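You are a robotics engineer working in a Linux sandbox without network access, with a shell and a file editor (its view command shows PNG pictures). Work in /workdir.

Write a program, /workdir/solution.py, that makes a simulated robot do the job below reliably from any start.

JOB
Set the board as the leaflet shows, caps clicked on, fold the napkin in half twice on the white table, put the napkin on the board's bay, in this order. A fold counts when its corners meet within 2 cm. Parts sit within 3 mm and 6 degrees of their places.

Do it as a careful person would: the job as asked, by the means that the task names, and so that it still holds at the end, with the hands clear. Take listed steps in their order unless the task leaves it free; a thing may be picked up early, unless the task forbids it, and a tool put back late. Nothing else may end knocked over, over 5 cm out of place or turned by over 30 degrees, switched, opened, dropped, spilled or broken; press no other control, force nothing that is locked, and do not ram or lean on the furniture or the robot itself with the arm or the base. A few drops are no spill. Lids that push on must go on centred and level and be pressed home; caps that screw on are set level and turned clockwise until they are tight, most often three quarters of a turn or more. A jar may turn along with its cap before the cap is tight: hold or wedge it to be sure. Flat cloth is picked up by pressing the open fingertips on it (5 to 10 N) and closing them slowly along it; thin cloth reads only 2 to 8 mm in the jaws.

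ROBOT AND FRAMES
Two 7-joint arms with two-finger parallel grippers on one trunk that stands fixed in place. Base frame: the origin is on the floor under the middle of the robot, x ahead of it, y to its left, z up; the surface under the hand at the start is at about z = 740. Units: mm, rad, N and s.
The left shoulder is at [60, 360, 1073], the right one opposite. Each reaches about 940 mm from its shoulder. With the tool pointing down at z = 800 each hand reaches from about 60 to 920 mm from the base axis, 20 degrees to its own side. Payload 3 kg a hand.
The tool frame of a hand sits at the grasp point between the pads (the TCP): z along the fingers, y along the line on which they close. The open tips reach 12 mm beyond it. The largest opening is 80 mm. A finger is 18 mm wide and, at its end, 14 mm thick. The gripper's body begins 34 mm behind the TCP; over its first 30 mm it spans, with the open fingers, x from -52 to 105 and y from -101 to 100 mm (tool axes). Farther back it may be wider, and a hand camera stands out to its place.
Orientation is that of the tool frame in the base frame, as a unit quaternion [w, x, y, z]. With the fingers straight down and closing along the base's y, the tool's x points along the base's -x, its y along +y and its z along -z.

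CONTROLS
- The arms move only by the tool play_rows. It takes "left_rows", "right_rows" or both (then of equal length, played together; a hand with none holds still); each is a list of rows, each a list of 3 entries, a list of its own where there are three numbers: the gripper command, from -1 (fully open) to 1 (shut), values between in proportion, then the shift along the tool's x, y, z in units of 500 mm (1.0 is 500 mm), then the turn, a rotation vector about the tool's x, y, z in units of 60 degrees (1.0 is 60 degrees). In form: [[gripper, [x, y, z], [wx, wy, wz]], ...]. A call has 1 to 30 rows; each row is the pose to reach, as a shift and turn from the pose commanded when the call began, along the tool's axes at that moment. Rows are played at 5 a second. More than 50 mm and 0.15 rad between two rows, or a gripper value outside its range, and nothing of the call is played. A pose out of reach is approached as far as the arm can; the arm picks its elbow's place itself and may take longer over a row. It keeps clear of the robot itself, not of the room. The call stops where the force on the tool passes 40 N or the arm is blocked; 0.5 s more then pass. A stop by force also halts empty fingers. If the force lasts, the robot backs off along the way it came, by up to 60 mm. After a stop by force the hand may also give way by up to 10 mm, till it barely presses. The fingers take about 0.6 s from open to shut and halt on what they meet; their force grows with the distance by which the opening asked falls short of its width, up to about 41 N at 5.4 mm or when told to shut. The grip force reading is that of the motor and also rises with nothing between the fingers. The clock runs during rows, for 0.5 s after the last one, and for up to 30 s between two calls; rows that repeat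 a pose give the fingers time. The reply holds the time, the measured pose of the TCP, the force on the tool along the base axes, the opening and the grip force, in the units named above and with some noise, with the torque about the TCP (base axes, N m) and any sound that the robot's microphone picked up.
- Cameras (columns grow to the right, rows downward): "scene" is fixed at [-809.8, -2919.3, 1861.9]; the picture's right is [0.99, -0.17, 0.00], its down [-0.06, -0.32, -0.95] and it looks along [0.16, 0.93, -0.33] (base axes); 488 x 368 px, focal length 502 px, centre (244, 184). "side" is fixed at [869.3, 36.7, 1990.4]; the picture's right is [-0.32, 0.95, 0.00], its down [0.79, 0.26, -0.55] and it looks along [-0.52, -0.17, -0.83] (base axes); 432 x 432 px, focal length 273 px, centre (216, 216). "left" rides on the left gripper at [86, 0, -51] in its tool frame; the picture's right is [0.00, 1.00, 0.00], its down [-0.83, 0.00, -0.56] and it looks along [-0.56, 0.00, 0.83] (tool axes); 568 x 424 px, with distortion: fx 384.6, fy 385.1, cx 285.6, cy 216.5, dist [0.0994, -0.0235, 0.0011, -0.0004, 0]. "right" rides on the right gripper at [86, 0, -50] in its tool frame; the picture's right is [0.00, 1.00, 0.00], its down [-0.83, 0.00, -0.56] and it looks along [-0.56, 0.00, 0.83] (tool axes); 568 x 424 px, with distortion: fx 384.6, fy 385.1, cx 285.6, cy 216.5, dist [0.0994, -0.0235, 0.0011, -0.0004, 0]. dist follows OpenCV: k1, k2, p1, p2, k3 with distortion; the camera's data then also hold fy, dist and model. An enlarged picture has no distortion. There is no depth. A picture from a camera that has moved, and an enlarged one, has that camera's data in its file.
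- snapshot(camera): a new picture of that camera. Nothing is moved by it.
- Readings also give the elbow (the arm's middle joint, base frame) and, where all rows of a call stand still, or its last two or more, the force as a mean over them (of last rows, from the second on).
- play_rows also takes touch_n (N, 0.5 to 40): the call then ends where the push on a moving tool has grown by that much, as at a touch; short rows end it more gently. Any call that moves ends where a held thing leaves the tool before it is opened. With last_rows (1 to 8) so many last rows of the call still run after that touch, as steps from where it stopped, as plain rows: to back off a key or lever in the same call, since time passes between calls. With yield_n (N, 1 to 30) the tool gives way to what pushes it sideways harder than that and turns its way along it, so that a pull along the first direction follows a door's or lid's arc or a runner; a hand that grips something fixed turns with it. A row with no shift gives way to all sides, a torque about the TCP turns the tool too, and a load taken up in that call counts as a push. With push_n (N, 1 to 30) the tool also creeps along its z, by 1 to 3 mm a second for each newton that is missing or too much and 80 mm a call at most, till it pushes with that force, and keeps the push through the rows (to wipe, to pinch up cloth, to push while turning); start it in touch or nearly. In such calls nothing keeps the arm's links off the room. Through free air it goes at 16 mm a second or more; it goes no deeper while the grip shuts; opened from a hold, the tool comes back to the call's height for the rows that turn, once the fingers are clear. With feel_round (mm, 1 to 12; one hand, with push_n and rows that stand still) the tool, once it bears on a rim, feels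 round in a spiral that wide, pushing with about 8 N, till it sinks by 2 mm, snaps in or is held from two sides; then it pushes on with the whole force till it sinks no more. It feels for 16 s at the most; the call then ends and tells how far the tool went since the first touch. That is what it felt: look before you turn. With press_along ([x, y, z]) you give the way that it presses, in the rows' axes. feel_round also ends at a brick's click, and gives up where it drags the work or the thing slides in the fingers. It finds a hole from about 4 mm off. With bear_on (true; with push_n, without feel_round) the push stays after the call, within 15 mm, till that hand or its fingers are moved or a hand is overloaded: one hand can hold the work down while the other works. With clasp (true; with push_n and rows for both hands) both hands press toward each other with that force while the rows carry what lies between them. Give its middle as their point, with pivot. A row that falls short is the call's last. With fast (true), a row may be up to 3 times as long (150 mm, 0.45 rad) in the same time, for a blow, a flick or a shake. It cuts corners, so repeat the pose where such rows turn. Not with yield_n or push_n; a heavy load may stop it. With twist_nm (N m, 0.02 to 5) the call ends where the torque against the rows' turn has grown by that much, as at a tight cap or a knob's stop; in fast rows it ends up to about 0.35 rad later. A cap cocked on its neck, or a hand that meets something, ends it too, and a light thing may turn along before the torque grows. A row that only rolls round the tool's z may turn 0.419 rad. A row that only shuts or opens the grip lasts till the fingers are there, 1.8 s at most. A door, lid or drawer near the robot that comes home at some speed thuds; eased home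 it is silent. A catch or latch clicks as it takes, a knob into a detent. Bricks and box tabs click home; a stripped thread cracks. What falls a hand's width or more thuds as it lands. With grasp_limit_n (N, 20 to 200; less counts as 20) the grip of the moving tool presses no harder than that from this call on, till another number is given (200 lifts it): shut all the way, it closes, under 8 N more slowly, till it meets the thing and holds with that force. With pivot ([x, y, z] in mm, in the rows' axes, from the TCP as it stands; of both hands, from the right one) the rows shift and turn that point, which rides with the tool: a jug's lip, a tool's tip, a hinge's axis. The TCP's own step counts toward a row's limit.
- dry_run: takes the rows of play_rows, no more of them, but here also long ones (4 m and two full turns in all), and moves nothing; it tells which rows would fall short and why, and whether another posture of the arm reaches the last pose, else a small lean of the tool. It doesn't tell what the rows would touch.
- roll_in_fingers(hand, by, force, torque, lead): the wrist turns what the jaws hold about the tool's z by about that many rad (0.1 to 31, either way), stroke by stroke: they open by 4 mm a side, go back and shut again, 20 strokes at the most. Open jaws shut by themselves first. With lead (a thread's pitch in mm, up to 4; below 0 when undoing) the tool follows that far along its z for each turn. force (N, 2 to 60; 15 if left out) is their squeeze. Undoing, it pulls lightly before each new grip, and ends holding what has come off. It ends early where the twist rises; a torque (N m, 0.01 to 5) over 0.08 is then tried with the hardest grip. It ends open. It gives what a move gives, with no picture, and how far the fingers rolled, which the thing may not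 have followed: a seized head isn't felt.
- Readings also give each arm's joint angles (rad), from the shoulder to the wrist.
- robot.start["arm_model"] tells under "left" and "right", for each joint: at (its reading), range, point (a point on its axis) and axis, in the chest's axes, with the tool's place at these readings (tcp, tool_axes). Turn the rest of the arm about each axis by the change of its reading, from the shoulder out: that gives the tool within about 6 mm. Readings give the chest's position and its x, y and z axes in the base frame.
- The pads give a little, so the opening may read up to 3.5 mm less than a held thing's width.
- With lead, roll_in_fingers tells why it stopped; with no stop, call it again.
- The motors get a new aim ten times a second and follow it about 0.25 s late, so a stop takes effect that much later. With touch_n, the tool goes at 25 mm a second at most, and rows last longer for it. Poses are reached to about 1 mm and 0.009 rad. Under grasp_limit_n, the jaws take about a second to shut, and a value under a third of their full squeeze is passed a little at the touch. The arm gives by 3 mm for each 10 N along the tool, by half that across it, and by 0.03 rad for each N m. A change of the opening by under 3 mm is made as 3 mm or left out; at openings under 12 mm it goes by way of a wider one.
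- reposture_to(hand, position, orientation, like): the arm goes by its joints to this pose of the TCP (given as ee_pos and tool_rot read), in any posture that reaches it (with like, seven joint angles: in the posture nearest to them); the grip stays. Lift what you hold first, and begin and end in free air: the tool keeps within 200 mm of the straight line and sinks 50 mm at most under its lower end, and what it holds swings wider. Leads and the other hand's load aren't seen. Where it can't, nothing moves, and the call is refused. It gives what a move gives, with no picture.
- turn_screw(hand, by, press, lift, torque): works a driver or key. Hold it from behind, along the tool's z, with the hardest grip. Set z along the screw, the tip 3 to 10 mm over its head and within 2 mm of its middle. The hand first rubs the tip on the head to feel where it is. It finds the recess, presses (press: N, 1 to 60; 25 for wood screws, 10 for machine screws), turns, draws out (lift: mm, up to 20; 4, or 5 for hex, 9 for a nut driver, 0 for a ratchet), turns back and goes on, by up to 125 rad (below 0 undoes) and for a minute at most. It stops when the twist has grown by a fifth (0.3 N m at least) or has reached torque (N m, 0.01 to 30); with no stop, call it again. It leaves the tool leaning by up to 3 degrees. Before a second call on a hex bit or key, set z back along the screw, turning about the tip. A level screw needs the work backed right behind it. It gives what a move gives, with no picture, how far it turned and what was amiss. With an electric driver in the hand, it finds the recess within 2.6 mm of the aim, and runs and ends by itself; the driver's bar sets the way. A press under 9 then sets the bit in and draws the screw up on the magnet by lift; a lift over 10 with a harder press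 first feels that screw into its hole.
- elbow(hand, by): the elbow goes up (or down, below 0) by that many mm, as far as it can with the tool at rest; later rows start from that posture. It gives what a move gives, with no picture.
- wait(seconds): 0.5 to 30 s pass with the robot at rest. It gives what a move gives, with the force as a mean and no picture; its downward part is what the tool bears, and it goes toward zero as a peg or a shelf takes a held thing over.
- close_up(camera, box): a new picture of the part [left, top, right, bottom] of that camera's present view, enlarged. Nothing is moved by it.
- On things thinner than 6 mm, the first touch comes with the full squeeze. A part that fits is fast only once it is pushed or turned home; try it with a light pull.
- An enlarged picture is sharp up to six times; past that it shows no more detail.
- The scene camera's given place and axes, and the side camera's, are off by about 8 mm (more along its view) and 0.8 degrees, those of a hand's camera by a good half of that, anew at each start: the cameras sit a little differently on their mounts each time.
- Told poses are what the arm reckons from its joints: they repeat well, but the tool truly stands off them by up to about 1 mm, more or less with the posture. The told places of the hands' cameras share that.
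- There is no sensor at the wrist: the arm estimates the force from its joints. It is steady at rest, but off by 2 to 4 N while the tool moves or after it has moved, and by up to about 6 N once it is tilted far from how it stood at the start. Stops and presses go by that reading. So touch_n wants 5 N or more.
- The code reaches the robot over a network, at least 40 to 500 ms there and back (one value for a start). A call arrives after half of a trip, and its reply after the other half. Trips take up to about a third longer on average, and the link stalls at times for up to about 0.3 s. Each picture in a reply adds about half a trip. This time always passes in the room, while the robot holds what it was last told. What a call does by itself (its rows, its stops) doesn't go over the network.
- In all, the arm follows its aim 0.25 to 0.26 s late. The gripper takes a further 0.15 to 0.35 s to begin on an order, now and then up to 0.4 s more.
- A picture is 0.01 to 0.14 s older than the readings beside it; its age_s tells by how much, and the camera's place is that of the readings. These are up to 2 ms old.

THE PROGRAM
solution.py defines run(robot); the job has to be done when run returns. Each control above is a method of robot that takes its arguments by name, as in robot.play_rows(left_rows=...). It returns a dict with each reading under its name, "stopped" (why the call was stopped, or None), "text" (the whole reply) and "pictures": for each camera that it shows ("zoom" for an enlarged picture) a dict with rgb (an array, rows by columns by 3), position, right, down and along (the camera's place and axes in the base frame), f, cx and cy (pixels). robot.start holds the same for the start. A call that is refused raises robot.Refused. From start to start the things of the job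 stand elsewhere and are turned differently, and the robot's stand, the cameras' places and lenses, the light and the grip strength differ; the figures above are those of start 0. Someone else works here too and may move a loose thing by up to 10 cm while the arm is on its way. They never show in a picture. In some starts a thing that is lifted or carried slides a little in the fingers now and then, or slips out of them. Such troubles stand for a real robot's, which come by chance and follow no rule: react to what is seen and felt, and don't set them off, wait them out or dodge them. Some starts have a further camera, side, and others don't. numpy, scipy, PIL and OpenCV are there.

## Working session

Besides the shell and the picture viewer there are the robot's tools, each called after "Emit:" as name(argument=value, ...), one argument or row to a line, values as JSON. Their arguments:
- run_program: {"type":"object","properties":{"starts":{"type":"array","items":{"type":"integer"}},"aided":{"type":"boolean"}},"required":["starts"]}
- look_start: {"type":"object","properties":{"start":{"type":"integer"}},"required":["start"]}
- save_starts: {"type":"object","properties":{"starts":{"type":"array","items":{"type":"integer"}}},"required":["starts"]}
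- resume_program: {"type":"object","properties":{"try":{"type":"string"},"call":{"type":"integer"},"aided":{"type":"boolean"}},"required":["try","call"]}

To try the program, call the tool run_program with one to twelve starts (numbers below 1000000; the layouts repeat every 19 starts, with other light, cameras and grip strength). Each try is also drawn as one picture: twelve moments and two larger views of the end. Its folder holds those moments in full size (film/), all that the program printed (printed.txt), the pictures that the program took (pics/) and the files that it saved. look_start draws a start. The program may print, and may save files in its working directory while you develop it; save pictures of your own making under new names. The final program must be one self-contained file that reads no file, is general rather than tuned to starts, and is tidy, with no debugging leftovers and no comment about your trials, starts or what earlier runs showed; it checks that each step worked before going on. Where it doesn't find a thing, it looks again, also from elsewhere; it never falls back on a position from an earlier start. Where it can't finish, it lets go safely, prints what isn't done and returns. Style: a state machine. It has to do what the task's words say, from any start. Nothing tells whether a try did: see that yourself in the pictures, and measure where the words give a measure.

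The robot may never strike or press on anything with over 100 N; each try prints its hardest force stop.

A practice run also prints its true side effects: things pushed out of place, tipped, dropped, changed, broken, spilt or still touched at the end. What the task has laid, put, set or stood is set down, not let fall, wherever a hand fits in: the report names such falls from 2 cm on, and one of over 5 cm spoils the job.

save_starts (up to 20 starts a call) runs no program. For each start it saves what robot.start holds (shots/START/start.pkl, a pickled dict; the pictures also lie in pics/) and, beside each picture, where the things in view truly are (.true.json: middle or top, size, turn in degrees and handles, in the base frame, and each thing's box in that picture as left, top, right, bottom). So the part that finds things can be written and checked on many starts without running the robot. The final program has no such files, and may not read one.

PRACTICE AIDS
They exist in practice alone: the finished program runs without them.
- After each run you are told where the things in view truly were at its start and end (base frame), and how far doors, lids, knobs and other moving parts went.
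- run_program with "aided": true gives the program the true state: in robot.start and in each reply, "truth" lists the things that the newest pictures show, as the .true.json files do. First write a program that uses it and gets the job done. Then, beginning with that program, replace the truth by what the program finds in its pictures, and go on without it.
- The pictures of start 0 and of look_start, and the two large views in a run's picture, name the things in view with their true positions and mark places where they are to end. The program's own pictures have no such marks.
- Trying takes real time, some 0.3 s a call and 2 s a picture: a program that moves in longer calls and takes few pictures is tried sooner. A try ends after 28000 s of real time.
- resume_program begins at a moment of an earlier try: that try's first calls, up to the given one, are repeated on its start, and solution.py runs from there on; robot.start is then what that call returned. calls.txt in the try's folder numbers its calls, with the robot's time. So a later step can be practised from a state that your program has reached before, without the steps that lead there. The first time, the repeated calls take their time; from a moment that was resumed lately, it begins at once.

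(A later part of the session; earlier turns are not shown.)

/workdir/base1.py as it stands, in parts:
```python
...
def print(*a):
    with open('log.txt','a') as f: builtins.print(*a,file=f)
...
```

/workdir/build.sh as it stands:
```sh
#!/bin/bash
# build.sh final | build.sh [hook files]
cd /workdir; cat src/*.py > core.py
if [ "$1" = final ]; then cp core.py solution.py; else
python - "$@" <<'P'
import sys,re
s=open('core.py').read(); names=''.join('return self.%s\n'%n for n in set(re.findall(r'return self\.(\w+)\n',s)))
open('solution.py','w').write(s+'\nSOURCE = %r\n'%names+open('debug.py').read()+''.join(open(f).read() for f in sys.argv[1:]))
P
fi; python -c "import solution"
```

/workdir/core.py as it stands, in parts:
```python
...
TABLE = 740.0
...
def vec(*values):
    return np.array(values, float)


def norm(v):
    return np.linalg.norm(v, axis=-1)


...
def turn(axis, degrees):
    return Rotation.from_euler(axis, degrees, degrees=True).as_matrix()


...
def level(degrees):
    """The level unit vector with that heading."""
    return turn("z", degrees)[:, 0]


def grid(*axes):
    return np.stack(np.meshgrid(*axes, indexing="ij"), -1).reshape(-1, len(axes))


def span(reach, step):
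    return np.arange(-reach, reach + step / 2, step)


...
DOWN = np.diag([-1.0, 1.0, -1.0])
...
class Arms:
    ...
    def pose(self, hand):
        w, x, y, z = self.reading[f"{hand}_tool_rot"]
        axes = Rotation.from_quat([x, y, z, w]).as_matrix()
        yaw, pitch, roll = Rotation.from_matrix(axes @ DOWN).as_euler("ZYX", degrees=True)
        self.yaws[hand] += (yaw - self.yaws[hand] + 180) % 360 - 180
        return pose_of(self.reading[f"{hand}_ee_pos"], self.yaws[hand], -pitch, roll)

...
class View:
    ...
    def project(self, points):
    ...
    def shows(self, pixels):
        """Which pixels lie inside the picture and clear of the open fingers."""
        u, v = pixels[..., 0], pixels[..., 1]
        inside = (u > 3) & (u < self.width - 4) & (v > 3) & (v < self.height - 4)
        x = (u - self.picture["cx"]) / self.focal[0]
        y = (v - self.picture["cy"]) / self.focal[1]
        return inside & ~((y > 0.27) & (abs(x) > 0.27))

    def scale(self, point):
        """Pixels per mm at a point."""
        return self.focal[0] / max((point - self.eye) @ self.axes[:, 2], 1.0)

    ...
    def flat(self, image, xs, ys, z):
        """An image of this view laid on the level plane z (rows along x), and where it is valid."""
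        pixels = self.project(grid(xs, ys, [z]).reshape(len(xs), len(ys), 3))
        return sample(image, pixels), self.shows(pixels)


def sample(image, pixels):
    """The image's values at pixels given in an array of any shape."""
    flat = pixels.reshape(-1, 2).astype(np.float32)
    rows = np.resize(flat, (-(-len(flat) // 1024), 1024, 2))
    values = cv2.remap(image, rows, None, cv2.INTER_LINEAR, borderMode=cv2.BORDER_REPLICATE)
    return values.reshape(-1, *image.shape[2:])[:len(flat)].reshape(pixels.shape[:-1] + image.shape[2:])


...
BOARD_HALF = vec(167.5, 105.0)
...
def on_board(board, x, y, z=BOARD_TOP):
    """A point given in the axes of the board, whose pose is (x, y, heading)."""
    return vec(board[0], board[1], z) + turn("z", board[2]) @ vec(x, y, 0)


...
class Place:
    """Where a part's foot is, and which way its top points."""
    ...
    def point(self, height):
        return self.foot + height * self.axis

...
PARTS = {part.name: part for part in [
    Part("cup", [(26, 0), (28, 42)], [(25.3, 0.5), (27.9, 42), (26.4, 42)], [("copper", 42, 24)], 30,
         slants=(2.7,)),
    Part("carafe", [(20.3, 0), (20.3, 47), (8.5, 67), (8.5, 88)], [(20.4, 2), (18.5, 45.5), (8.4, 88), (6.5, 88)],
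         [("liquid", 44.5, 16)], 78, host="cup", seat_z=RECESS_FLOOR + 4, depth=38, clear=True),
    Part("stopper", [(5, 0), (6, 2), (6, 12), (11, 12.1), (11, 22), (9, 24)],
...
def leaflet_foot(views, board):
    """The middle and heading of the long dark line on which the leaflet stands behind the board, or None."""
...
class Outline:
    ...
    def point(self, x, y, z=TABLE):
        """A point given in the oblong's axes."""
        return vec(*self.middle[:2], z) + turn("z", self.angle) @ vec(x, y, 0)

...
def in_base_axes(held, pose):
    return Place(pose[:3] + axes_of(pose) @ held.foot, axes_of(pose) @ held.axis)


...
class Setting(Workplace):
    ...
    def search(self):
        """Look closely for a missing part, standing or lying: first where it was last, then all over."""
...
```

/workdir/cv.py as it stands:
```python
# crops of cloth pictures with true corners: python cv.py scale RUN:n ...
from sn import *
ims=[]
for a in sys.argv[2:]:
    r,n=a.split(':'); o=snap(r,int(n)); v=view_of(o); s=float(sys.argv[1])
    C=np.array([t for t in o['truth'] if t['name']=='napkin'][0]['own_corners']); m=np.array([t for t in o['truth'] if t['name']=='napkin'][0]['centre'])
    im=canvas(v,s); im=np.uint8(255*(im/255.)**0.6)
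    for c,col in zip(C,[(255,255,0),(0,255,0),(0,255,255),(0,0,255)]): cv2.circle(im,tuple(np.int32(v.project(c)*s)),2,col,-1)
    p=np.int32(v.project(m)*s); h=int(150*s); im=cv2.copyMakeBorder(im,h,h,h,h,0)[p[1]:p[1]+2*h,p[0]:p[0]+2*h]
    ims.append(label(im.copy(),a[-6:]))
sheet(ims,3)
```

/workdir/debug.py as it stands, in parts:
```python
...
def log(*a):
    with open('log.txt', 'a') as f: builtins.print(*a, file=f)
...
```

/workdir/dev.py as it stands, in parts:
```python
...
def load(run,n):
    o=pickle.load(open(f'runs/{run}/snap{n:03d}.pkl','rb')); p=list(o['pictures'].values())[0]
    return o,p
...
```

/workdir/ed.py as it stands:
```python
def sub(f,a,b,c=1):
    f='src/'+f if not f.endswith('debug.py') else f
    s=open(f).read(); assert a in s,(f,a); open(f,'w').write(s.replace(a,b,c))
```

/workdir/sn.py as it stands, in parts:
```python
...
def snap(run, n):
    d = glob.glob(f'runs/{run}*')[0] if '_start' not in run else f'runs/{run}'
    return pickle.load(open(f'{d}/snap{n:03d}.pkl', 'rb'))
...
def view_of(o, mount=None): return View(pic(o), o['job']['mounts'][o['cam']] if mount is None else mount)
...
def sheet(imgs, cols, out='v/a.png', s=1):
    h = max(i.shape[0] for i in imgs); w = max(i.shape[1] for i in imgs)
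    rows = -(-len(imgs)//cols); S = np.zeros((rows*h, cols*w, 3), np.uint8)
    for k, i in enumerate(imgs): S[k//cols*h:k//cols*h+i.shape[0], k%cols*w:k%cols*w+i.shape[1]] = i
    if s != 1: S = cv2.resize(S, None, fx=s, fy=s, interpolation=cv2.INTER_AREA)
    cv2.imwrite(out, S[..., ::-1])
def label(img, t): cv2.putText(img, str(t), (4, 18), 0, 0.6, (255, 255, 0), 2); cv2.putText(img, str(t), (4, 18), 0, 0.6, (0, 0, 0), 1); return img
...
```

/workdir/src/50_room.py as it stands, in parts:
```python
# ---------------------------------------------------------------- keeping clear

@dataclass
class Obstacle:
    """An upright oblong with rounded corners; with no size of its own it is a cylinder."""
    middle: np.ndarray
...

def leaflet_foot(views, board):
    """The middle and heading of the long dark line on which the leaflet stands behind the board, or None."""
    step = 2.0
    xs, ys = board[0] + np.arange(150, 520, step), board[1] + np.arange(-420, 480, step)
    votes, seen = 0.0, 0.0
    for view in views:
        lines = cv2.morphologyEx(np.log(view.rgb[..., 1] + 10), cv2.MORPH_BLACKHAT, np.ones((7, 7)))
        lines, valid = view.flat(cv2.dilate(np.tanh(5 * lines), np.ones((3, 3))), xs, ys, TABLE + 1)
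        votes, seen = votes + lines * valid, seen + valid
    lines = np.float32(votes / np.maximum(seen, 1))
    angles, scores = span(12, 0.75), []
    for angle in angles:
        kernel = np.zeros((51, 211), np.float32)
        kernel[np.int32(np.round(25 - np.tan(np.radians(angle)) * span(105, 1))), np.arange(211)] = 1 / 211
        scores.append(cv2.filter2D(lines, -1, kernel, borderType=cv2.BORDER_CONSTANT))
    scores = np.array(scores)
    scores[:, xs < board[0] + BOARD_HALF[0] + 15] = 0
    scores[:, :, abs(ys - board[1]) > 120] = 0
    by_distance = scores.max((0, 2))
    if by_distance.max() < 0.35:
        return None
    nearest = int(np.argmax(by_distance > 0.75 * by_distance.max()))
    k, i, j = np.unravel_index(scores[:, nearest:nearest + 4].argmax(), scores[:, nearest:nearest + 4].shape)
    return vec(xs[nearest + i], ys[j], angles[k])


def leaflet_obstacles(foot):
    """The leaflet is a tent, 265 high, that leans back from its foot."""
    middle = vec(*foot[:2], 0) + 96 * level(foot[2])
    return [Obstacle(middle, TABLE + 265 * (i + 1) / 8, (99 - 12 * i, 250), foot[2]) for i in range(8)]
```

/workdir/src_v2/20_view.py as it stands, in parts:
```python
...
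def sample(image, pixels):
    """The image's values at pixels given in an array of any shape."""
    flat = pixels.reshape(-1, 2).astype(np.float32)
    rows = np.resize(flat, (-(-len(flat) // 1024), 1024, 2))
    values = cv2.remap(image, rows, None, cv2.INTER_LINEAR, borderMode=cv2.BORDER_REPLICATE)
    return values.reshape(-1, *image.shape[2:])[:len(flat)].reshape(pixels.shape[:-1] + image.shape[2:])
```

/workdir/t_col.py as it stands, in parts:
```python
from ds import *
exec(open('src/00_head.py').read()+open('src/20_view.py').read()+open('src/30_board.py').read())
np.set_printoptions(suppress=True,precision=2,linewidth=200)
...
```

```bash
cd /workdir; echo 650; grep -E "NOTE|FAIL|SHOT" runs/037_start650/log.txt | awk '/NOTE atomiser/{p=1} p' | head -32 | cut -c1-210; echo 662;  grep -B12 "FAIL grasp" runs/037_start662/log.txt | cut -c1-220; echo 653;  grep -B7 "FAIL grasp" runs/037_start653/log.txt | cut -c1-220
```

```text
650
NOTE atomiser right [ 441.1 -303.5  789.    -1.6   14. ] [ 674. -184.  802.   16.   14.] True 5
  SHOT 54 right approach [440.0, -305.0, 778.0] tilt 0
NOTE approach atomiser [-0.45, -0.79, 0.0] 0.55
  SHOT 55 right grasp [440.0, -305.0, 778.0] tilt 0
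NOTE grasp atomiser [-1.0, 0.4, 0.0] 0.53
  SHOT 56 right align [675.0, -184.0, 824.0] tilt 0
NOTE align atomiser [0.07, 0.68, -0.13] 0.66 firm [-0.08, -0.5, -0.11] 0.36 slid [-0.49, -0.47, 0.22] -0.52 0.38
NOTE set_down atomiser [0.16, 0.12, 8.59]
  SHOT 57 right align [674.0, -183.0, 822.0] tilt 0
NOTE align atomiser [0.06, 0.03, -0.02] 0.63 firm [-0.05, -0.3, -0.06] 0.34 slid [-0.67, -0.25, 0.38] -0.4 0.36
NOTE set_down atomiser [0.21, 0.8, 9.49]
  SHOT 58 right align [675.0, -182.0, 821.0] tilt 0
NOTE align atomiser [0.25, 0.09, 0.02] 0.62 firm [-0.01, 0.19, 0.01] 0.36 slid [-0.2, 0.23, 0.4] -0.47 0.37
NOTE set_down atomiser [0.19, -1.36, 9.81]
  SHOT 59 right align [676.0, -184.0, 821.0] tilt 1
NOTE align atomiser [-0.45, -0.06, 0.03] 0.62 firm [-0.08, 0.3, -0.2] 0.37 slid [-0.59, 0.29, -0.18] 0.03 0.38
NOTE set_down atomiser [1.48, 0.49, 9.63]
  SHOT 60 right align [678.0, -183.0, 821.0] tilt 1
NOTE align atomiser [0.31, -0.05, -0.01] 0.62 firm [0.09, -0.29, 0.2] 0.36 slid [0.7, -0.29, 0.82] -1.64 0.38
NOTE set_down atomiser [-0.71, 1.29, 10.95]
  SHOT 61 right align [676.0, -181.0, 820.0] tilt 3
NOTE align atomiser [-0.45, 0.12, -0.03] 0.6 firm [-0.06, 0.15, -0.25] 0.39 slid [-0.12, 0.18, -0.28] -0.34 0.39
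FAIL set_down Failed('the atomiser does not go into its place')
  SHOT 62 right align [444.0, -304.0, 799.0] tilt 3
NOTE align atomiser [-0.05, 1.15, -0.03] 0.37 firm [0.1, 0.34, 0.33] 0.45 slid [0.86, 0.32, 0.74] -1.27 0.48
NOTE set_down atomiser [1.24, -0.0, 2.43]
  SHOT 63 right inspect [442.0, -304.0, 778.0] tilt 0
NOTE inspect atomiser [2.42, -0.09, 0.0] 0.54
NOTE atomiser right [ 442.1 -304.   789.    -1.7   14. ] [ 673.6 -183.4  802.    16.1   14. ] True 5
  SHOT 64 right approach [442.0, -304.0, 778.0] tilt 0
NOTE approach atomiser [0.05, -0.08, 0.0] 0.56
  SHOT 65 right grasp [442.0, -304.0, 778.0] tilt 0
662
NOTE inspect glass [-0.51, 0.0, 0.0] 0.58
STATE choose glass t=363 real=553
  t=370.3 [20]  l [421.5, 579.9, 1042.8] F=[0.0, -1.3, 0.8] T=[0.1, 0.14, -0.01] w=79.9 gf=0.1
NOTE dish right [ 483.1 -321.9  765.     5.1    0. ] [ 530.4 -155.   778.     8.6    0. ] True 12
STATE approach dish t=370 real=563
  t=374.0 [13]  r [483.9, -322.3, 850.2] F=[0.1, 1.4, 0.8] T=[-0.14, 0.27, 0.05] w=79.9 gf=0.1
  t=375.1 [2]  r [483.8, -322.7, 850.1] F=[0.2, 1.4, 0.8] T=[-0.14, 0.28, 0.04] w=79.9 gf=0.1
  SHOT 46 right approach [484.0, -321.0, 753.0] tilt 0
NOTE approach dish [-0.08, 0.36, 0.0] 0.63
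STATE grasp dish t=375 real=569
  t=376.9 [3]  r [482.4, -320.6, 806.9] F=[-0.2, 1.1, 2.6] T=[-0.09, 0.18, 0.07] w=63.7 gf=0.1
  SHOT 47 right grasp [420.0, -346.0, 753.0] tilt 0
FAIL grasp Failed('the dish is not under the fingers')
653
  t=282.6 [12]  r [424.9, -389.2, 850.5] F=[-2.3, 0.3, 2.5] T=[-0.06, -0.2, -0.31] w=80.2 gf=0.1
  t=283.7 [2]  r [425.0, -389.0, 850.6] F=[-2.3, 0.3, 2.7] T=[-0.06, -0.2, -0.31] w=80.2 gf=0.0
  SHOT 36 right approach [425.0, -388.0, 753.0] tilt 0
NOTE approach dish [-0.13, -0.18, 0.0] 0.66
STATE grasp dish t=284 real=445
  t=285.1 [3]  r [425.9, -387.5, 806.3] F=[-2.7, -1.6, 0.5] T=[0.21, -0.46, -0.23] w=63.8 gf=0.0
  SHOT 37 right grasp [369.0, -350.0, 753.0] tilt 0
FAIL grasp Failed('the dish is not under the fingers')
```

```bash
cd /workdir; grep -h "NOTE set_down" runs/03[457]*/log.txt | grep -v " cap \[.*653" | awk '{gsub(/[\[\],]/,""); n[$3]++; if ($6>4) f[$3]++} END{for(k in n) print k, n[k], f[k]+0}'; grep -E "NOTE set_down" runs/03[457]*/log.txt | awk '{s=$0; gsub(/[\[\],]/,""); if ($6>4) print s}' | cut -c6-90 | grep -v 653 | grep -v 650; echo; grep -E "NOTE|FAIL|SHOT" runs/037_start653/log.txt | awk '/NOTE cap/{p=1} p' | head -50 | cut -c1-200
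```

```text
cap 45 29
dish 10 0
stopper 17 1
glass 11 0
cup 20 0
atomiser 29 18
carafe 17 0
035_start577/log.txt:NOTE set_down cap [0.72, -0.6, 17.9]
035_start577/log.txt:NOTE set_down cap [0.4, -0.01, 12.8]
035_start583/log.txt:NOTE set_down stopper [0.52, 0.1, 10.1]
035_start587/log.txt:NOTE set_down atomiser [0.82, 0.55, 8.96]
035_start587/log.txt:NOTE set_down atomiser [-0.38, -0.27, 9.36]
035_start590/log.txt:NOTE set_down atomiser [-0.42, -0.51, 8.51]
035_start590/log.txt:NOTE set_down atomiser [0.19, -0.1, 9.04]
037_start662/log.txt:NOTE set_down atomiser [0.04, 0.16, 7.65]
037_start662/log.txt:NOTE set_down atomiser [-0.54, 0.06, 9.23]
037_start662/log.txt:NOTE set_down atomiser [-1.05, -1.21, 9.67]
037_start662/log.txt:NOTE set_down atomiser [0.31, 0.54, 10.04]

NOTE cap right [587.  169.6 759.   85.1   0. ] [ 523.8 -284.   830.     9.3    0. ] True 17
  SHOT 48 right approach [588.0, 165.0, 750.0] tilt 88
FAIL approach Failed('the cap is not where it was seen')
  SHOT 49 left search [588.0, 165.0, 750.0] tilt 88
  SHOT 50 left search [588.0, 165.0, 750.0] tilt 88
NOTE search cap 0.49 [588.3, 164.32, 750.83] [0.2, -0.98, -0.04]
NOTE cap left [589.7 157.5 757.5 -78.5 -35. ] [ 519.2 -278.6  830.   -49.2   55. ] True 43
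  SHOT 51 left approach [588.0, 165.0, 750.0] tilt 88
NOTE approach cap [0.08, -0.92, -0.0] 0.45
  SHOT 52 left grasp [588.0, 165.0, 750.0] tilt 88
NOTE grasp cap [0.31, -0.03, -0.01] 0.41
  SHOT 53 left align [525.0, -283.0, 860.0] tilt 179
FAIL align Failed('the board is not where it was')
  SHOT 54 left align [588.0, 167.0, 772.0] tilt 89
NOTE align cap [0.0, 0.0, 0.0] 0.0 firm [0.01, 0.54, -0.02] 0.23 slid [-1.69, 0.55, 0.28] -0.09 0.33
FAIL set_down Failed('the arm met something (stopped in row 2 (left hand): the force on the tool passed its limit at 40 N (the readings are from after the stop); the commanded pose is now the measured
  SHOT 55 left search [566.0, 206.0, 750.0] tilt 88
  SHOT 56 left search [566.0, 206.0, 750.0] tilt 88
NOTE search cap 0.5 [565.44, 205.42, 752.59] [-0.65, 0.76, -0.01]
NOTE cap left [560.9 210.7 757.2 -49.3  25. ] [ 517.3 -285.8  830.  -164.2  -65. ] True 49
  SHOT 57 left approach [566.0, 206.0, 750.0] tilt 88
NOTE approach cap [-0.54, 1.06, -0.01] 0.48
  SHOT 58 left grasp [566.0, 206.0, 750.0] tilt 88
NOTE grasp cap [0.02, 0.14, -0.03] 0.38
  SHOT 59 left align [525.0, -283.0, 864.0] tilt 177
NOTE align cap [-1.47, -1.11, -0.09] 0.53 [6.14, -2.93, 0.0] 0.25 firm [0.06, 0.56, -0.07] 0.41 slid [-1.43, 0.28, -6.31] 0.56 0.49
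NOTE set_down cap [0.33, 0.05, 19.76]
  SHOT 60 left align [531.0, -286.0, 862.0] tilt 178
NOTE align cap [-0.0, -0.13, -0.05] 0.55 [4.97, 2.27, 0.0] 0.24 firm [0.07, -0.06, -0.06] 0.42 slid [-1.65, -0.32, -7.0] 0.64 0.51
NOTE set_down cap [-0.45, -0.47, 12.97]
  SHOT 61 left align [529.0, -287.0, 869.0] tilt 177
NOTE align cap [-0.1, -0.15, 0.02] 0.53 [4.02, -3.7, 0.0] 0.25 firm [-0.02, 0.16, 0.02] 0.5 slid [-0.88, 0.41, -2.78] 0.66 0.49
NOTE set_down cap [-0.32, -1.93, 12.89]
  SHOT 62 left align [532.0, -291.0, 869.0] tilt 177
NOTE align cap [0.07, 0.12, -0.03] 0.54 [3.3, -4.91, 0.0] 0.24 firm [0.04, -0.14, -0.03] 0.5 slid [-1.26, 0.49, -1.99] 0.77 0.49
NOTE set_down cap [1.71, -0.19, 3.16]
  SHOT 63 left inspect [569.0, -411.0, 750.0] tilt 88
FAIL inspect Failed('the cap did not stay where it was put')
  SHOT 64 right find_board [569.0, -411.0, 750.0] tilt 88
  SHOT 65 right find_board [569.0, -411.0, 750.0] tilt 88
  SHOT 66 left calibrate [569.0, -411.0, 750.0] tilt 88
  SHOT 67 left calibrate [569.0, -411.0, 750.0] tilt 88
  SHOT 68 left calibrate [569.0, -411.0, 750.0] tilt 88
  SHOT 69 left calibrate [569.0, -411.0, 750.0] tilt 88
  SHOT 70 left calibrate [569.0, -411.0, 750.0] tilt 88
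  SHOT 71 right calibrate [569.0, -411.0, 750.0] tilt 88
  SHOT 72 right calibrate [569.0, -411.0, 750.0] tilt 88
  SHOT 73 right calibrate [569.0, -411.0, 750.0] tilt 88
  SHOT 74 right calibrate [569.0, -411.0, 750.0] tilt 88
  SHOT 75 right calibrate [569.0, -411.0, 750.0] tilt 88
```

```bash
cd /workdir; cat > cp.py <<'E'
# crops round a true part: python cp.py name half_mm RUN:n ...
from sn import *
ims=[]
for a in sys.argv[3:]:
    r,n=a.split(':'); o=snap(r,int(n)); v=view_of(o)
    t=[t for t in o['truth'] if sys.argv[1] in t['name']]
    if not t: continue
    m=np.array(t[0]['centre']); h=int(float(sys.argv[2])*v.scale(m)); p=np.int32(v.project(m))
    im=cv2.copyMakeBorder(np.uint8(v.rgb),h,h,h,h,0)[p[1]:p[1]+2*h,p[0]:p[0]+2*h]
    ims.append(label(cv2.resize(im,(240,240),interpolation=cv2.INTER_CUBIC),a[-6:]+' %d'%t[0].get('tilt',0)))
sheet(ims,min(6,len(ims)))
E
python cp.py "atomiser cap" 28 $(for n in 48 49 50 51 52 53 55 56 57 58 59 63; do echo 037_start653:$n; done) 037_start647:46 037_start647:47 037_start648:46 037_start648:47 037_start650:68 037_start662:60; python - <<'E'
from sn import *
o=snap('037_start653',51); print([t for t in o['truth'] if 'atomiser cap' in t['name']])
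E
```

```text
[{'name': 'atomiser cap', 'centre': [588.0, 165.0, 750.0], 'size': [21.0, 21.0, 24.0], 'yaw': -163.0, 'tilt': 88, 'foot_top_z': [736.0, 764.0]}]
```

View /workdir/v/a.png

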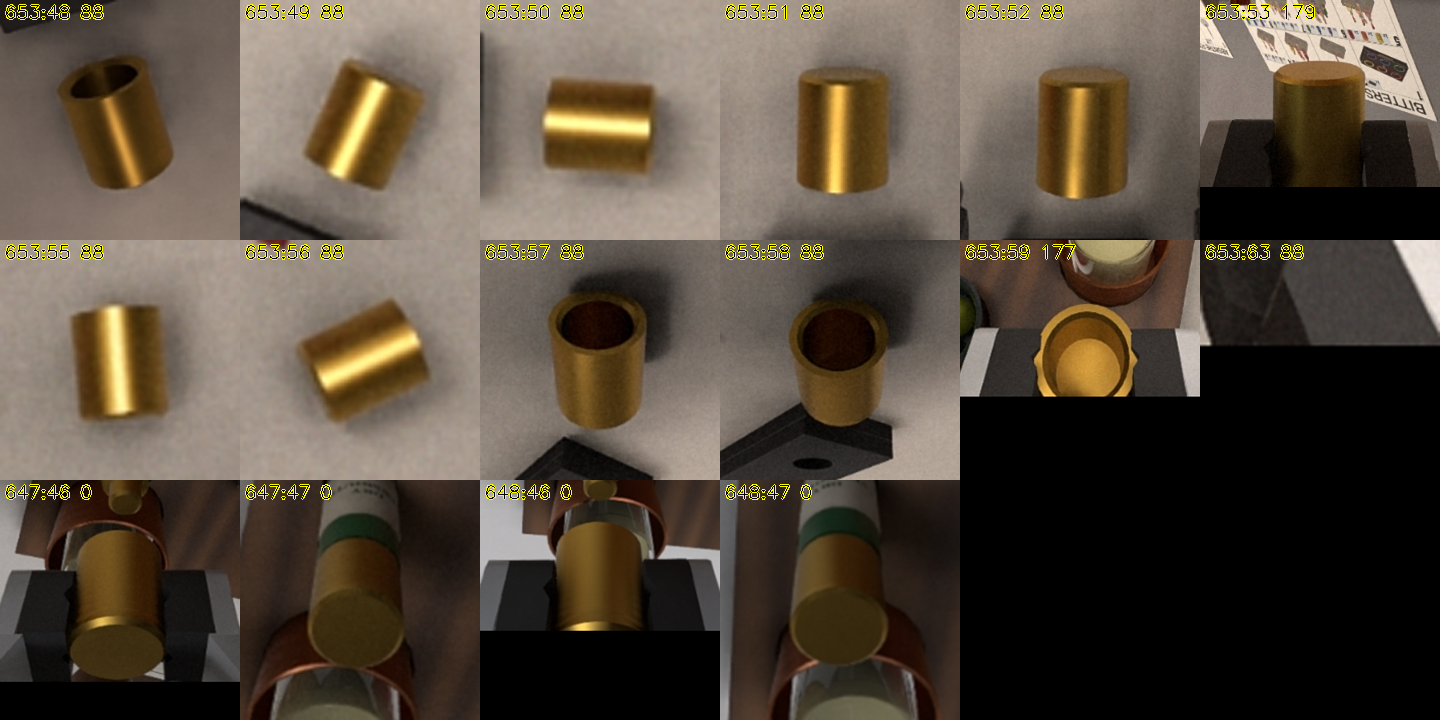

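```bash
cd /workdir; python - <<'E'
import glob,pickle,re,collections
R=collections.defaultdict(dict)
for d in sorted(glob.glob('runs/03[34567]*')+glob.glob('runs/029*')+glob.glob('runs/030*')):
    s=int(re.search(r'start(\d+)',d).group(1))
    for f in sorted(glob.glob(d+'/snap*.pkl'))[:22]:
        o=pickle.load(open(f,'rb'))
        for t in o.get('truth',[]):
            if t['name'] in('atomiser cap','carafe stopper'): R[s%19].setdefault(t['name'][:8],set()).add((t.get('tilt'),t['centre'][2]))
for k in sorted(R): print(k,R[k])
E
python cp.py "atomiser cap" 28 $(for n in 13 14 15 16 17 18 19 20 21 34 35; do echo 037_start651:$n; done)
```

```text
0 {'carafe s': {(0, 752.0)}, 'atomiser': {(0, 752.0)}}
1 {'carafe s': {(0, 752.0)}, 'atomiser': {(1, 753.0)}}
2 {'atomiser': {(0, 752.0)}, 'carafe s': {(0, 752.0)}}
3 {'carafe s': {(0, 753.0)}, 'atomiser': {(0, 752.0)}}
4 {'carafe s': {(0, 753.0)}, 'atomiser': {(0, 753.0)}}
5 {'carafe s': {(0, 752.0)}, 'atomiser': {(180, 752.0)}}
6 {'carafe s': {(0, 752.0)}, 'atomiser': {(0, 752.0)}}
7 {'carafe s': {(0, 752.0)}, 'atomiser': {(88, 750.0)}}
8 {'carafe s': {(1, 753.0)}, 'atomiser': {(0, 752.0)}}
9 {'carafe s': {(0, 752.0)}, 'atomiser': {(0, 753.0)}}
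10 {'carafe s': {(0, 752.0)}, 'atomiser': {(0, 752.0)}}
11 {'carafe s': {(0, 753.0)}, 'atomiser': {(0, 752.0)}}
12 {'carafe s': {(0, 753.0)}, 'atomiser': {(1, 753.0)}}
13 {'carafe s': {(0, 752.0)}, 'atomiser': {(0, 753.0)}}
14 {'carafe s': {(0, 752.0)}, 'atomiser': {(0, 753.0)}}
15 {'carafe s': {(0, 752.0)}, 'atomiser': {(0, 753.0)}}
16 {'carafe s': {(0, 753.0)}, 'atomiser': {(1, 753.0)}}
17 {'carafe s': {(0, 752.0)}, 'atomiser': {(0, 752.0)}}
18 {'carafe s': {(0, 752.0)}, 'atomiser': {(0, 752.0)}}Traceback (most recent call last):
  File "/workdir/cp.py", line 10, in <module>
    ims.append(label(cv2.resize(im,(240,240),interpolation=cv2.INTER_CUBIC),a[-6:]+' %d'%t[0].get('tilt',0)))
                     ~~~~~~~~~~^^^^^^^^^^^^^^^^^^^^^^^^^^^^^^^^^^^^^^^^^^^^
cv2.error: OpenCV(4.12.0) /io/opencv/modules/imgproc/src/resize.cpp:4208: error: (-215:Assertion failed) !ssize.empty() in function 'resize'
```

View /workdir/v/a.png

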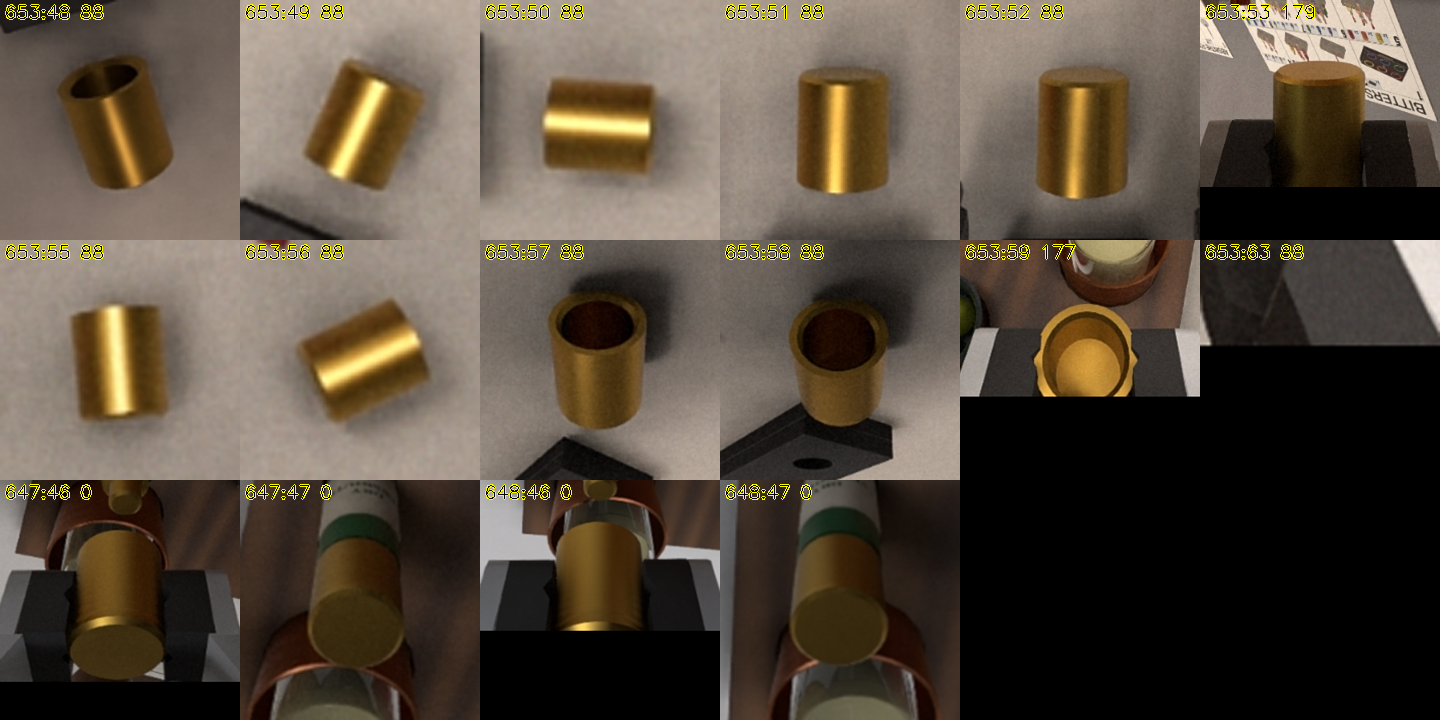

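```bash
cd /workdir
python - <<'E'
from sn import *
import re,collections
odd=set(); S=[];Bd=[]
for d in sorted(glob.glob('runs/03[57]*')):
    s=int(re.search(r'start(\d+)',d).group(1))
    fs=sorted(glob.glob(d+'/snap*.pkl'))
    for f in fs[:45]:
        o=pickle.load(open(f,'rb')); T={t['name']:t for t in o.get('truth',[])}
        if o['job']['state'] in('survey',):
            odd|={(s%19,n,t['tilt']) for n,t in T.items() if t.get('tilt',0)>3}
        if 'carafe stopper' in T and o['job']['state'] in ('inspect','approach','search') and o['job']['part']=='stopper' and abs(T['carafe stopper']['centre'][2]-765)<2:
            v=view_of(o); w=o['job']['whites'][o['cam']]; c=np.array(T['carafe stopper']['centre'])
            hsv=cv2.cvtColor(np.float32(cv2.GaussianBlur(v.rgb,(0,0),0.8)/w),cv2.COLOR_RGB2HSV)
            a=sample(hsv,v.project(c+grid(span(5,1),span(5,1),[12]))); P=c+grid(span(80,4),span(80,4),[-12]); P=P[norm(P-c)>30]; px=v.project(P); b=sample(hsv,px[v.shows(px)])
            if len(S)<40 and (s,o['job']['state']) not in S:
                S.append((s,o['job']['state'])); print(s,o['job']['state'],'stopper',np.round(np.percentile(a,[10,90],axis=0).T.ravel(),2).tolist(),'board',np.round(np.percentile(b,[3,50,97],axis=0).T.ravel(),2).tolist())
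print(odd)
E
```

```text
649 inspect stopper [23.19, 26.44, 0.48, 0.52, 0.41, 0.53] board [12.91, 21.24, 25.36, 0.16, 0.36, 0.49, 0.25, 0.4, 0.61]
651 inspect stopper [23.04, 26.05, 0.41, 0.46, 0.51, 0.67] board [16.32, 22.27, 25.56, 0.16, 0.34, 0.47, 0.22, 0.45, 0.59]
651 approach stopper [24.97, 26.83, 0.53, 0.54, 0.48, 0.6] board [16.75, 22.51, 25.48, 0.22, 0.39, 0.49, 0.26, 0.39, 0.61]
651 search stopper [21.32, 23.46, 0.35, 0.39, 0.68, 0.8] board [12.25, 19.14, 23.3, 0.12, 0.25, 0.4, 0.35, 0.55, 0.74]Traceback (most recent call last):
  File "<stdin>", line 14, in <module>
  File "/workdir/core.py", line 308, in sample
    values = cv2.remap(image, rows, None, cv2.INTER_LINEAR, borderMode=cv2.BORDER_REPLICATE)
cv2.error: OpenCV(4.12.0) /io/opencv/modules/imgproc/src/imgwarp.cpp:1703: error: (-215:Assertion failed) !_map1.empty() in function 'remap'
```

```bash
cd /workdir; python - <<'E'
from ed import sub
sub('20_view.py',"rows = np.resize(flat, (-(-len(flat) // 1024), 1024, 2))","rows = np.resize(flat, (len(flat) // 1024 + 1, 1024, 2))")
E
./build.sh; cat > t12.py <<'E'
from sn import *
import re
seen=set()
for d in sorted(glob.glob('runs/03[3457]*'))[::-1]:
    s=int(re.search(r'start(\d+)',d).group(1))
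    O=[pickle.load(open(f,'rb')) for f in sorted(glob.glob(d+'/snap*.pkl'))[:28]]
    T={t['name']:t for o in O for t in o.get('truth',[])}
    O=[o for o in O if o['job']['state']=='survey']
    if 'leaflet' not in T or not O: continue
    L=T['leaflet']; B=O[-1]['job']['board']; a=L['yaw']+90
    foot=vec(*L['centre'][:2],0)-96.5*level(a)
    f=leaflet_foot([view_of(o) for o in O],B)
    print(s,s%19,len(O),'true',(foot[:2]-B[:2]).round(),a,'est err',None if f is None else (f-vec(*foot[:2],a)).round(), L['size'])
E
python t12.py; python sn.py 037_start654 3 0.8 13 14 15 16 17 18
```

```text
662 16 13 true [207.  31.] -2.0 est err [ 5.  1. -0.] [420.0, 193.0, 265.0]
656 10 6 true [279.  62.] 12.0 est err [-7. 40.  0.] [420.0, 193.0, 265.0]
655 9 6 true [269.  13.] -5.0 est err [ -3. -59.   0.] [420.0, 193.0, 265.0]
654 8 6 true [225. 104.] -5.0 est err [ -5. -56.  -0.] [420.0, 193.0, 265.0]
653 7 6 true [279.  26.] -3.0 est err [ 1.  0. -1.] [420.0, 193.0, 265.0]
651 5 13 true [278.  63.] -4.0 est err [ -2. -15.   0.] [420.0, 193.0, 265.0]
650 4 13 true [306.  97.] -1.0 est err [4. 1. 0.] [420.0, 193.0, 265.0]
649 3 13 true [261.  21.] 8.0 est err [-7. 53.  0.] [420.0, 193.0, 265.0]
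648 2 6 true [266.  23.] 1.0 est err [ 0.  1. -0.] [420.0, 193.0, 265.0]
647 1 6 true [280. 105.] -7.0 est err [ -12. -107.   -0.] [420.0, 193.0, 265.0]
591 2 6 true [263.  22.] 1.0 est err [ 3.  0. -0.] [420.0, 193.0, 265.0]
590 1 6 true [280. 102.] -7.0 est err [-10. -88.  -0.] [420.0, 193.0, 265.0]
587 17 6 true [293.  15.] -1.0 est err [1. 3. 0.] [420.0, 193.0, 265.0]
586 16 13 true [207.  32.] -2.0 est err [7. 8. 0.] [420.0, 193.0, 265.0]
583 13 13 true [271.  43.] 2.0 est err [ 3.  3. -0.] [420.0, 193.0, 265.0]
577 7 6 true [280.  25.] -3.0 est err [ 0. -9. -1.] [420.0, 193.0, 265.0]
588 18 6 true [265.  54.] -2.0 est err [  1. -24.  -0.] [420.0, 193.0, 265.0]
587 17 6 true [293.  15.] -1.0 est err [1. 5. 0.] [420.0, 193.0, 265.0]
586 16 13 true [207.  32.] -2.0 est err [7. 8. 0.] [420.0, 193.0, 265.0]
585 15 6 true [295.   8.] 3.0 est err [-1. 10.  1.] [420.0, 193.0, 265.0]
584 14 6 true [230.  21.] 4.0 est err [-2. 17.  0.] [420.0, 193.0, 265.0]
583 13 12 true [ 302. -521.] 0.0 est err [-28. 565.   2.] [420.0, 193.0, 265.0]
```

View /workdir/v/a.png

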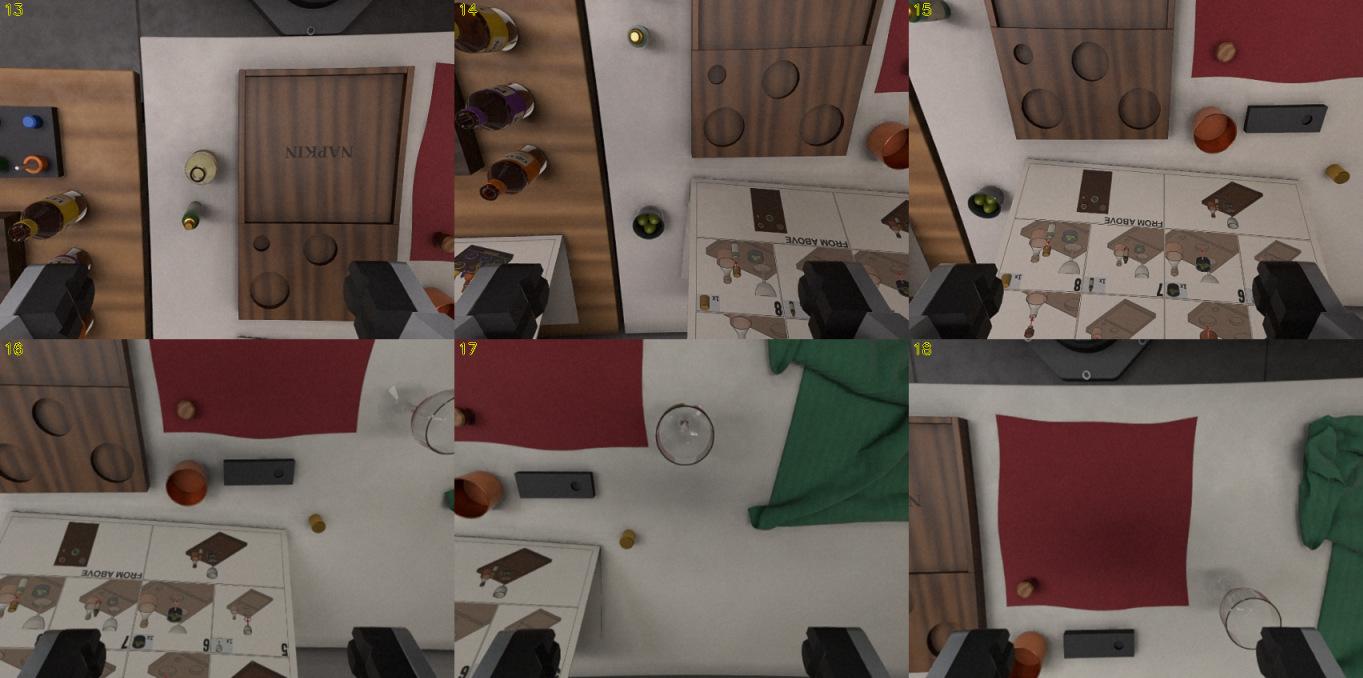

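```bash
cd /workdir; python - <<'E'
import re
s=open('src/50_room.py').read()
a=s.index('def leaflet_foot'); 
s=s[:a]+'''def leaflet_foot(views, board):
    """The middle and heading of the long dark line on which the leaflet stands behind the board, or None."""
    step = 2.0
    xs, ys = board[0] + np.arange(100, 560, step), board[1] + span(460, step)
    votes, seen = 0.0, 0.0
    for view in views:
        lines = cv2.morphologyEx(np.log(view.rgb[..., 1] + 10), cv2.MORPH_BLACKHAT, np.ones((7, 7)))
        lines, valid = view.flat(cv2.dilate(np.tanh(5 * lines), np.ones((3, 3))), xs, ys, TABLE + 1)
        votes, seen = votes + lines * valid, seen + valid
    lines = np.float32(votes / np.maximum(seen, 1))
    angles, aheads, asides = span(16, 0.5), np.arange(BOARD_HALF[0] + 20, 440, step), span(440, step)
    local = grid(aheads, asides).reshape(len(aheads), len(asides), 2)
    places = np.array([board[:2] + local @ turn("z", angle)[:2, :2].T for angle in angles])
    cells = (places - vec(xs[0], ys[0])) / step
    scores = np.array([cv2.blur(sample(lines, cell[..., ::-1]), (int(LEAFLET_WIDTH / step) + 1, 1)) for cell in cells])
    scores[:, :, abs(asides) > 200] = 0
    by_distance = scores.max((0, 2))
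    if by_distance.max() < 0.35:
        return None
    nearest = int(np.argmax(by_distance > 0.75 * by_distance.max()))
    k, i, j = np.unravel_index(scores[:, nearest:nearest + 4].argmax(), scores[:, nearest:nearest + 4].shape)
    return vec(*places[k, nearest + i, j], angles[k])


def leaflet_obstacles(foot, spare=12):
    """A leaflet is a tent, 265 high, that leans back from its foot."""
    middle = vec(*foot[:2], 0) + 96 * level(foot[2])
    return [Obstacle(middle, TABLE + 265 * (i + 1) / 8, (99 - 12 * i, LEAFLET_WIDTH / 2 + spare), foot[2])
            for i in range(8)]


'''
s=s.replace('# ---------------------------------------------------------------- keeping clear\n','# ---------------------------------------------------------------- keeping clear\n\nLEAFLET_WIDTH = 420.0\n\n')
open('src/50_room.py','w').write(s)
t=open('t12.py').read()
t=t.replace("T={t['name']:t for o in O for t in o.get('truth',[])}","Ls={tuple(t['centre']):t for o in O for t in o.get('truth',[]) if t['name']=='leaflet'}; T={'leaflet':max(Ls.values(),key=lambda t:t['centre'][1])} if Ls else {}")
t=t.replace(", L['size'])",", [((vec(*k[:2])-B[:2]).round().tolist(),t['yaw']+90) for k,t in Ls.items() if t is not L])").replace("03[3457]","03[3457]")
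open('t12.py','w').write(t)
E
./build.sh; python t12.py
```

```text
662 16 13 true [207.  31.] -2.0 est err [6. 3. 0.] [([399.0, -520.0], 0.0)]
656 10 6 true [279.  62.] 12.0 est err [1. 3. 0.] []
655 9 6 true [269.  13.] -5.0 est err [2. 0. 0.] []
654 8 6 true [225. 104.] -5.0 est err [ 1.  0. -0.] []
653 7 6 true [279.  26.] -3.0 est err [ 1.  3. -0.] []
651 5 13 true [278.  63.] -4.0 est err [-1.  2.  0.] []
650 4 13 true [306.  97.] -1.0 est err [ 3. -1.  0.] []
649 3 13 true [261.  21.] 8.0 est err [ 0. -0.  0.] []
648 2 6 true [266.  23.] 1.0 est err [-0. -0.  0.] []
647 1 6 true [280. 105.] -7.0 est err [ 3. -0.  0.] []
591 2 6 true [263.  22.] 1.0 est err [2. 1. 0.] []
590 1 6 true [280. 102.] -7.0 est err [2. 2. 0.] []
587 17 6 true [293.  15.] -1.0 est err [1. 6. 0.] []
586 16 13 true [207.  32.] -2.0 est err [6. 1. 0.] [([399.0, -520.0], 0.0)]
583 13 13 true [271.  43.] 2.0 est err [ 3.  4. -0.] [([399.0, -521.0], 0.0)]
577 7 6 true [280.  25.] -3.0 est err [ 2.  4. -0.] []
588 18 6 true [265.  54.] -2.0 est err [3. 1. 0.] []
587 17 6 true [293.  15.] -1.0 est err [1. 6. 0.] []
586 16 13 true [207.  32.] -2.0 est err [6. 1. 0.] [([399.0, -520.0], 0.0)]
585 15 6 true [295.   8.] 3.0 est err [ 1. -0.  0.] []
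584 14 6 true [230.  21.] 4.0 est err [1. 1. 0.] [([400.0, -521.0], 0.0)]
583 13 12 true [271.  43.] 2.0 est err [ 1.  4. -0.] [([399.0, -521.0], 0.0)]
```

```bash
cd /workdir; cat > t13.py <<'E'
from sn import *
import re
FULL = {'cup': 'copper cup', 'carafe': 'small carafe', 'stopper': 'carafe stopper', 'glass': 'small martini glass', 'dish': 'olive dish', 'atomiser': 'vermouth atomiser', 'cap': 'atomiser cap'}
name=sys.argv[1]
for d in sorted(glob.glob('runs/'+sys.argv[2]+'*')):
    log=open(d+'/log.txt').read()
    O=[(int(n),pickle.load(open(d+'/snap%03d.pkl'%int(n),'rb'))) for n in re.findall(r'SHOT (\d+) \w+ align',log)]
    O=[(n,o) for n,o in O if o['job']['part']==name]
    TB=None
    for f in sorted(glob.glob(d+'/snap*.pkl'))[:6]:
        for t in pickle.load(open(f,'rb')).get('truth',[]):
            if t['name']=='martini board': TB=vec(*t['centre'][:2],t['yaw']+90)
    for n,o in O[:2]:
        t=[t for t in o['truth'] if t['name']==FULL[name]]
        if not t: continue
        t=t[0]; h=o['cam']; pose=o['job']['poses'][h]; est=in_base_axes(Place(*o['job']['held']),pose).point(PARTS[name].height/2)
        nx=pickle.load(open(d+'/snap%03d.pkl'%(n+1),'rb'))['job']
        R=np.c_[level(pose[3]),level(pose[3]+90)][:2]
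        res=re.search(r'SHOT %d .*?NOTE set_down \w+ (\[.*?\])'%n,log,re.S).group(1)
        se=on_board(nx['board'],58,-74)-on_board(TB,58,-74)
        print(d[5:8],d[-3:],h[0],'yaw %4.0f tilt %3.0f'%tuple(pose[3:5]),'part est-true',(est-t['centre'])[:2]@R,'seat est-true',se[:2]@R,'tilt',t.get('tilt'),'res',res)
E
python t13.py atomiser 03[3457]
```

```text
035 577 r yaw   10 tilt  14 part est-true [-0.5  0.5] seat est-true [0.4 1.6] tilt 0 res [-0.23, -0.0, -0.43]
035 583 r yaw  -27 tilt   0 part est-true [ 0.6 -0.1] seat est-true [0.3 1.4] tilt 0 res [0.18, 0.01, 0.0]
035 586 l yaw  -27 tilt  -0 part est-true [-0.8 -0.5] seat est-true [-0.  -0.3] tilt 0 res [-0.52, -0.04, -0.48]
035 587 r yaw    8 tilt  14 part est-true [-0.6  1.9] seat est-true [0.9 2.7] tilt 0 res [0.82, 0.55, 8.96]
035 587 r yaw    9 tilt  14 part est-true [-0.7  2.1] seat est-true [1.4 2.7] tilt 1 res [-0.38, -0.27, 9.36]
035 590 r yaw   18 tilt  14 part est-true [-0.6  0.6] seat est-true [1.5 1.1] tilt 0 res [-0.42, -0.51, 8.51]
035 590 r yaw   17 tilt  14 part est-true [0.  0.7] seat est-true [1.4 1. ] tilt 0 res [0.19, -0.1, 9.04]
037 647 r yaw   17 tilt  14 part est-true [0.  0.3] seat est-true [ 0.5 -0.9] tilt 0 res [0.07, 0.38, 0.0]
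037 648 r yaw  -27 tilt   0 part est-true [-1.6 -0.1] seat est-true [-0.6 -0.8] tilt 1 res [-0.19, -0.27, 0.18]
037 650 r yaw   16 tilt  14 part est-true [-0.7  0.4] seat est-true [1.  0.2] tilt 0 res [0.16, 0.12, 8.59]
037 650 r yaw   16 tilt  14 part est-true [-0.2 -0.1] seat est-true [1.1 0.2] tilt 0 res [0.21, 0.8, 9.49]
037 653 r yaw   49 tilt   0 part est-true [0.  0.1] seat est-true [ 0.7 -0.6] tilt 0 res [0.17, -0.29, -0.18]
037 662 l yaw  -28 tilt   0 part est-true [-1.4 -0.6] seat est-true [-0.3 -0. ] tilt 0 res [0.04, 0.16, 7.65]
037 662 l yaw  -27 tilt   0 part est-true [-1.4 -0.2] seat est-true [-0.5  0.1] tilt 0 res [-0.54, 0.06, 9.23]
```

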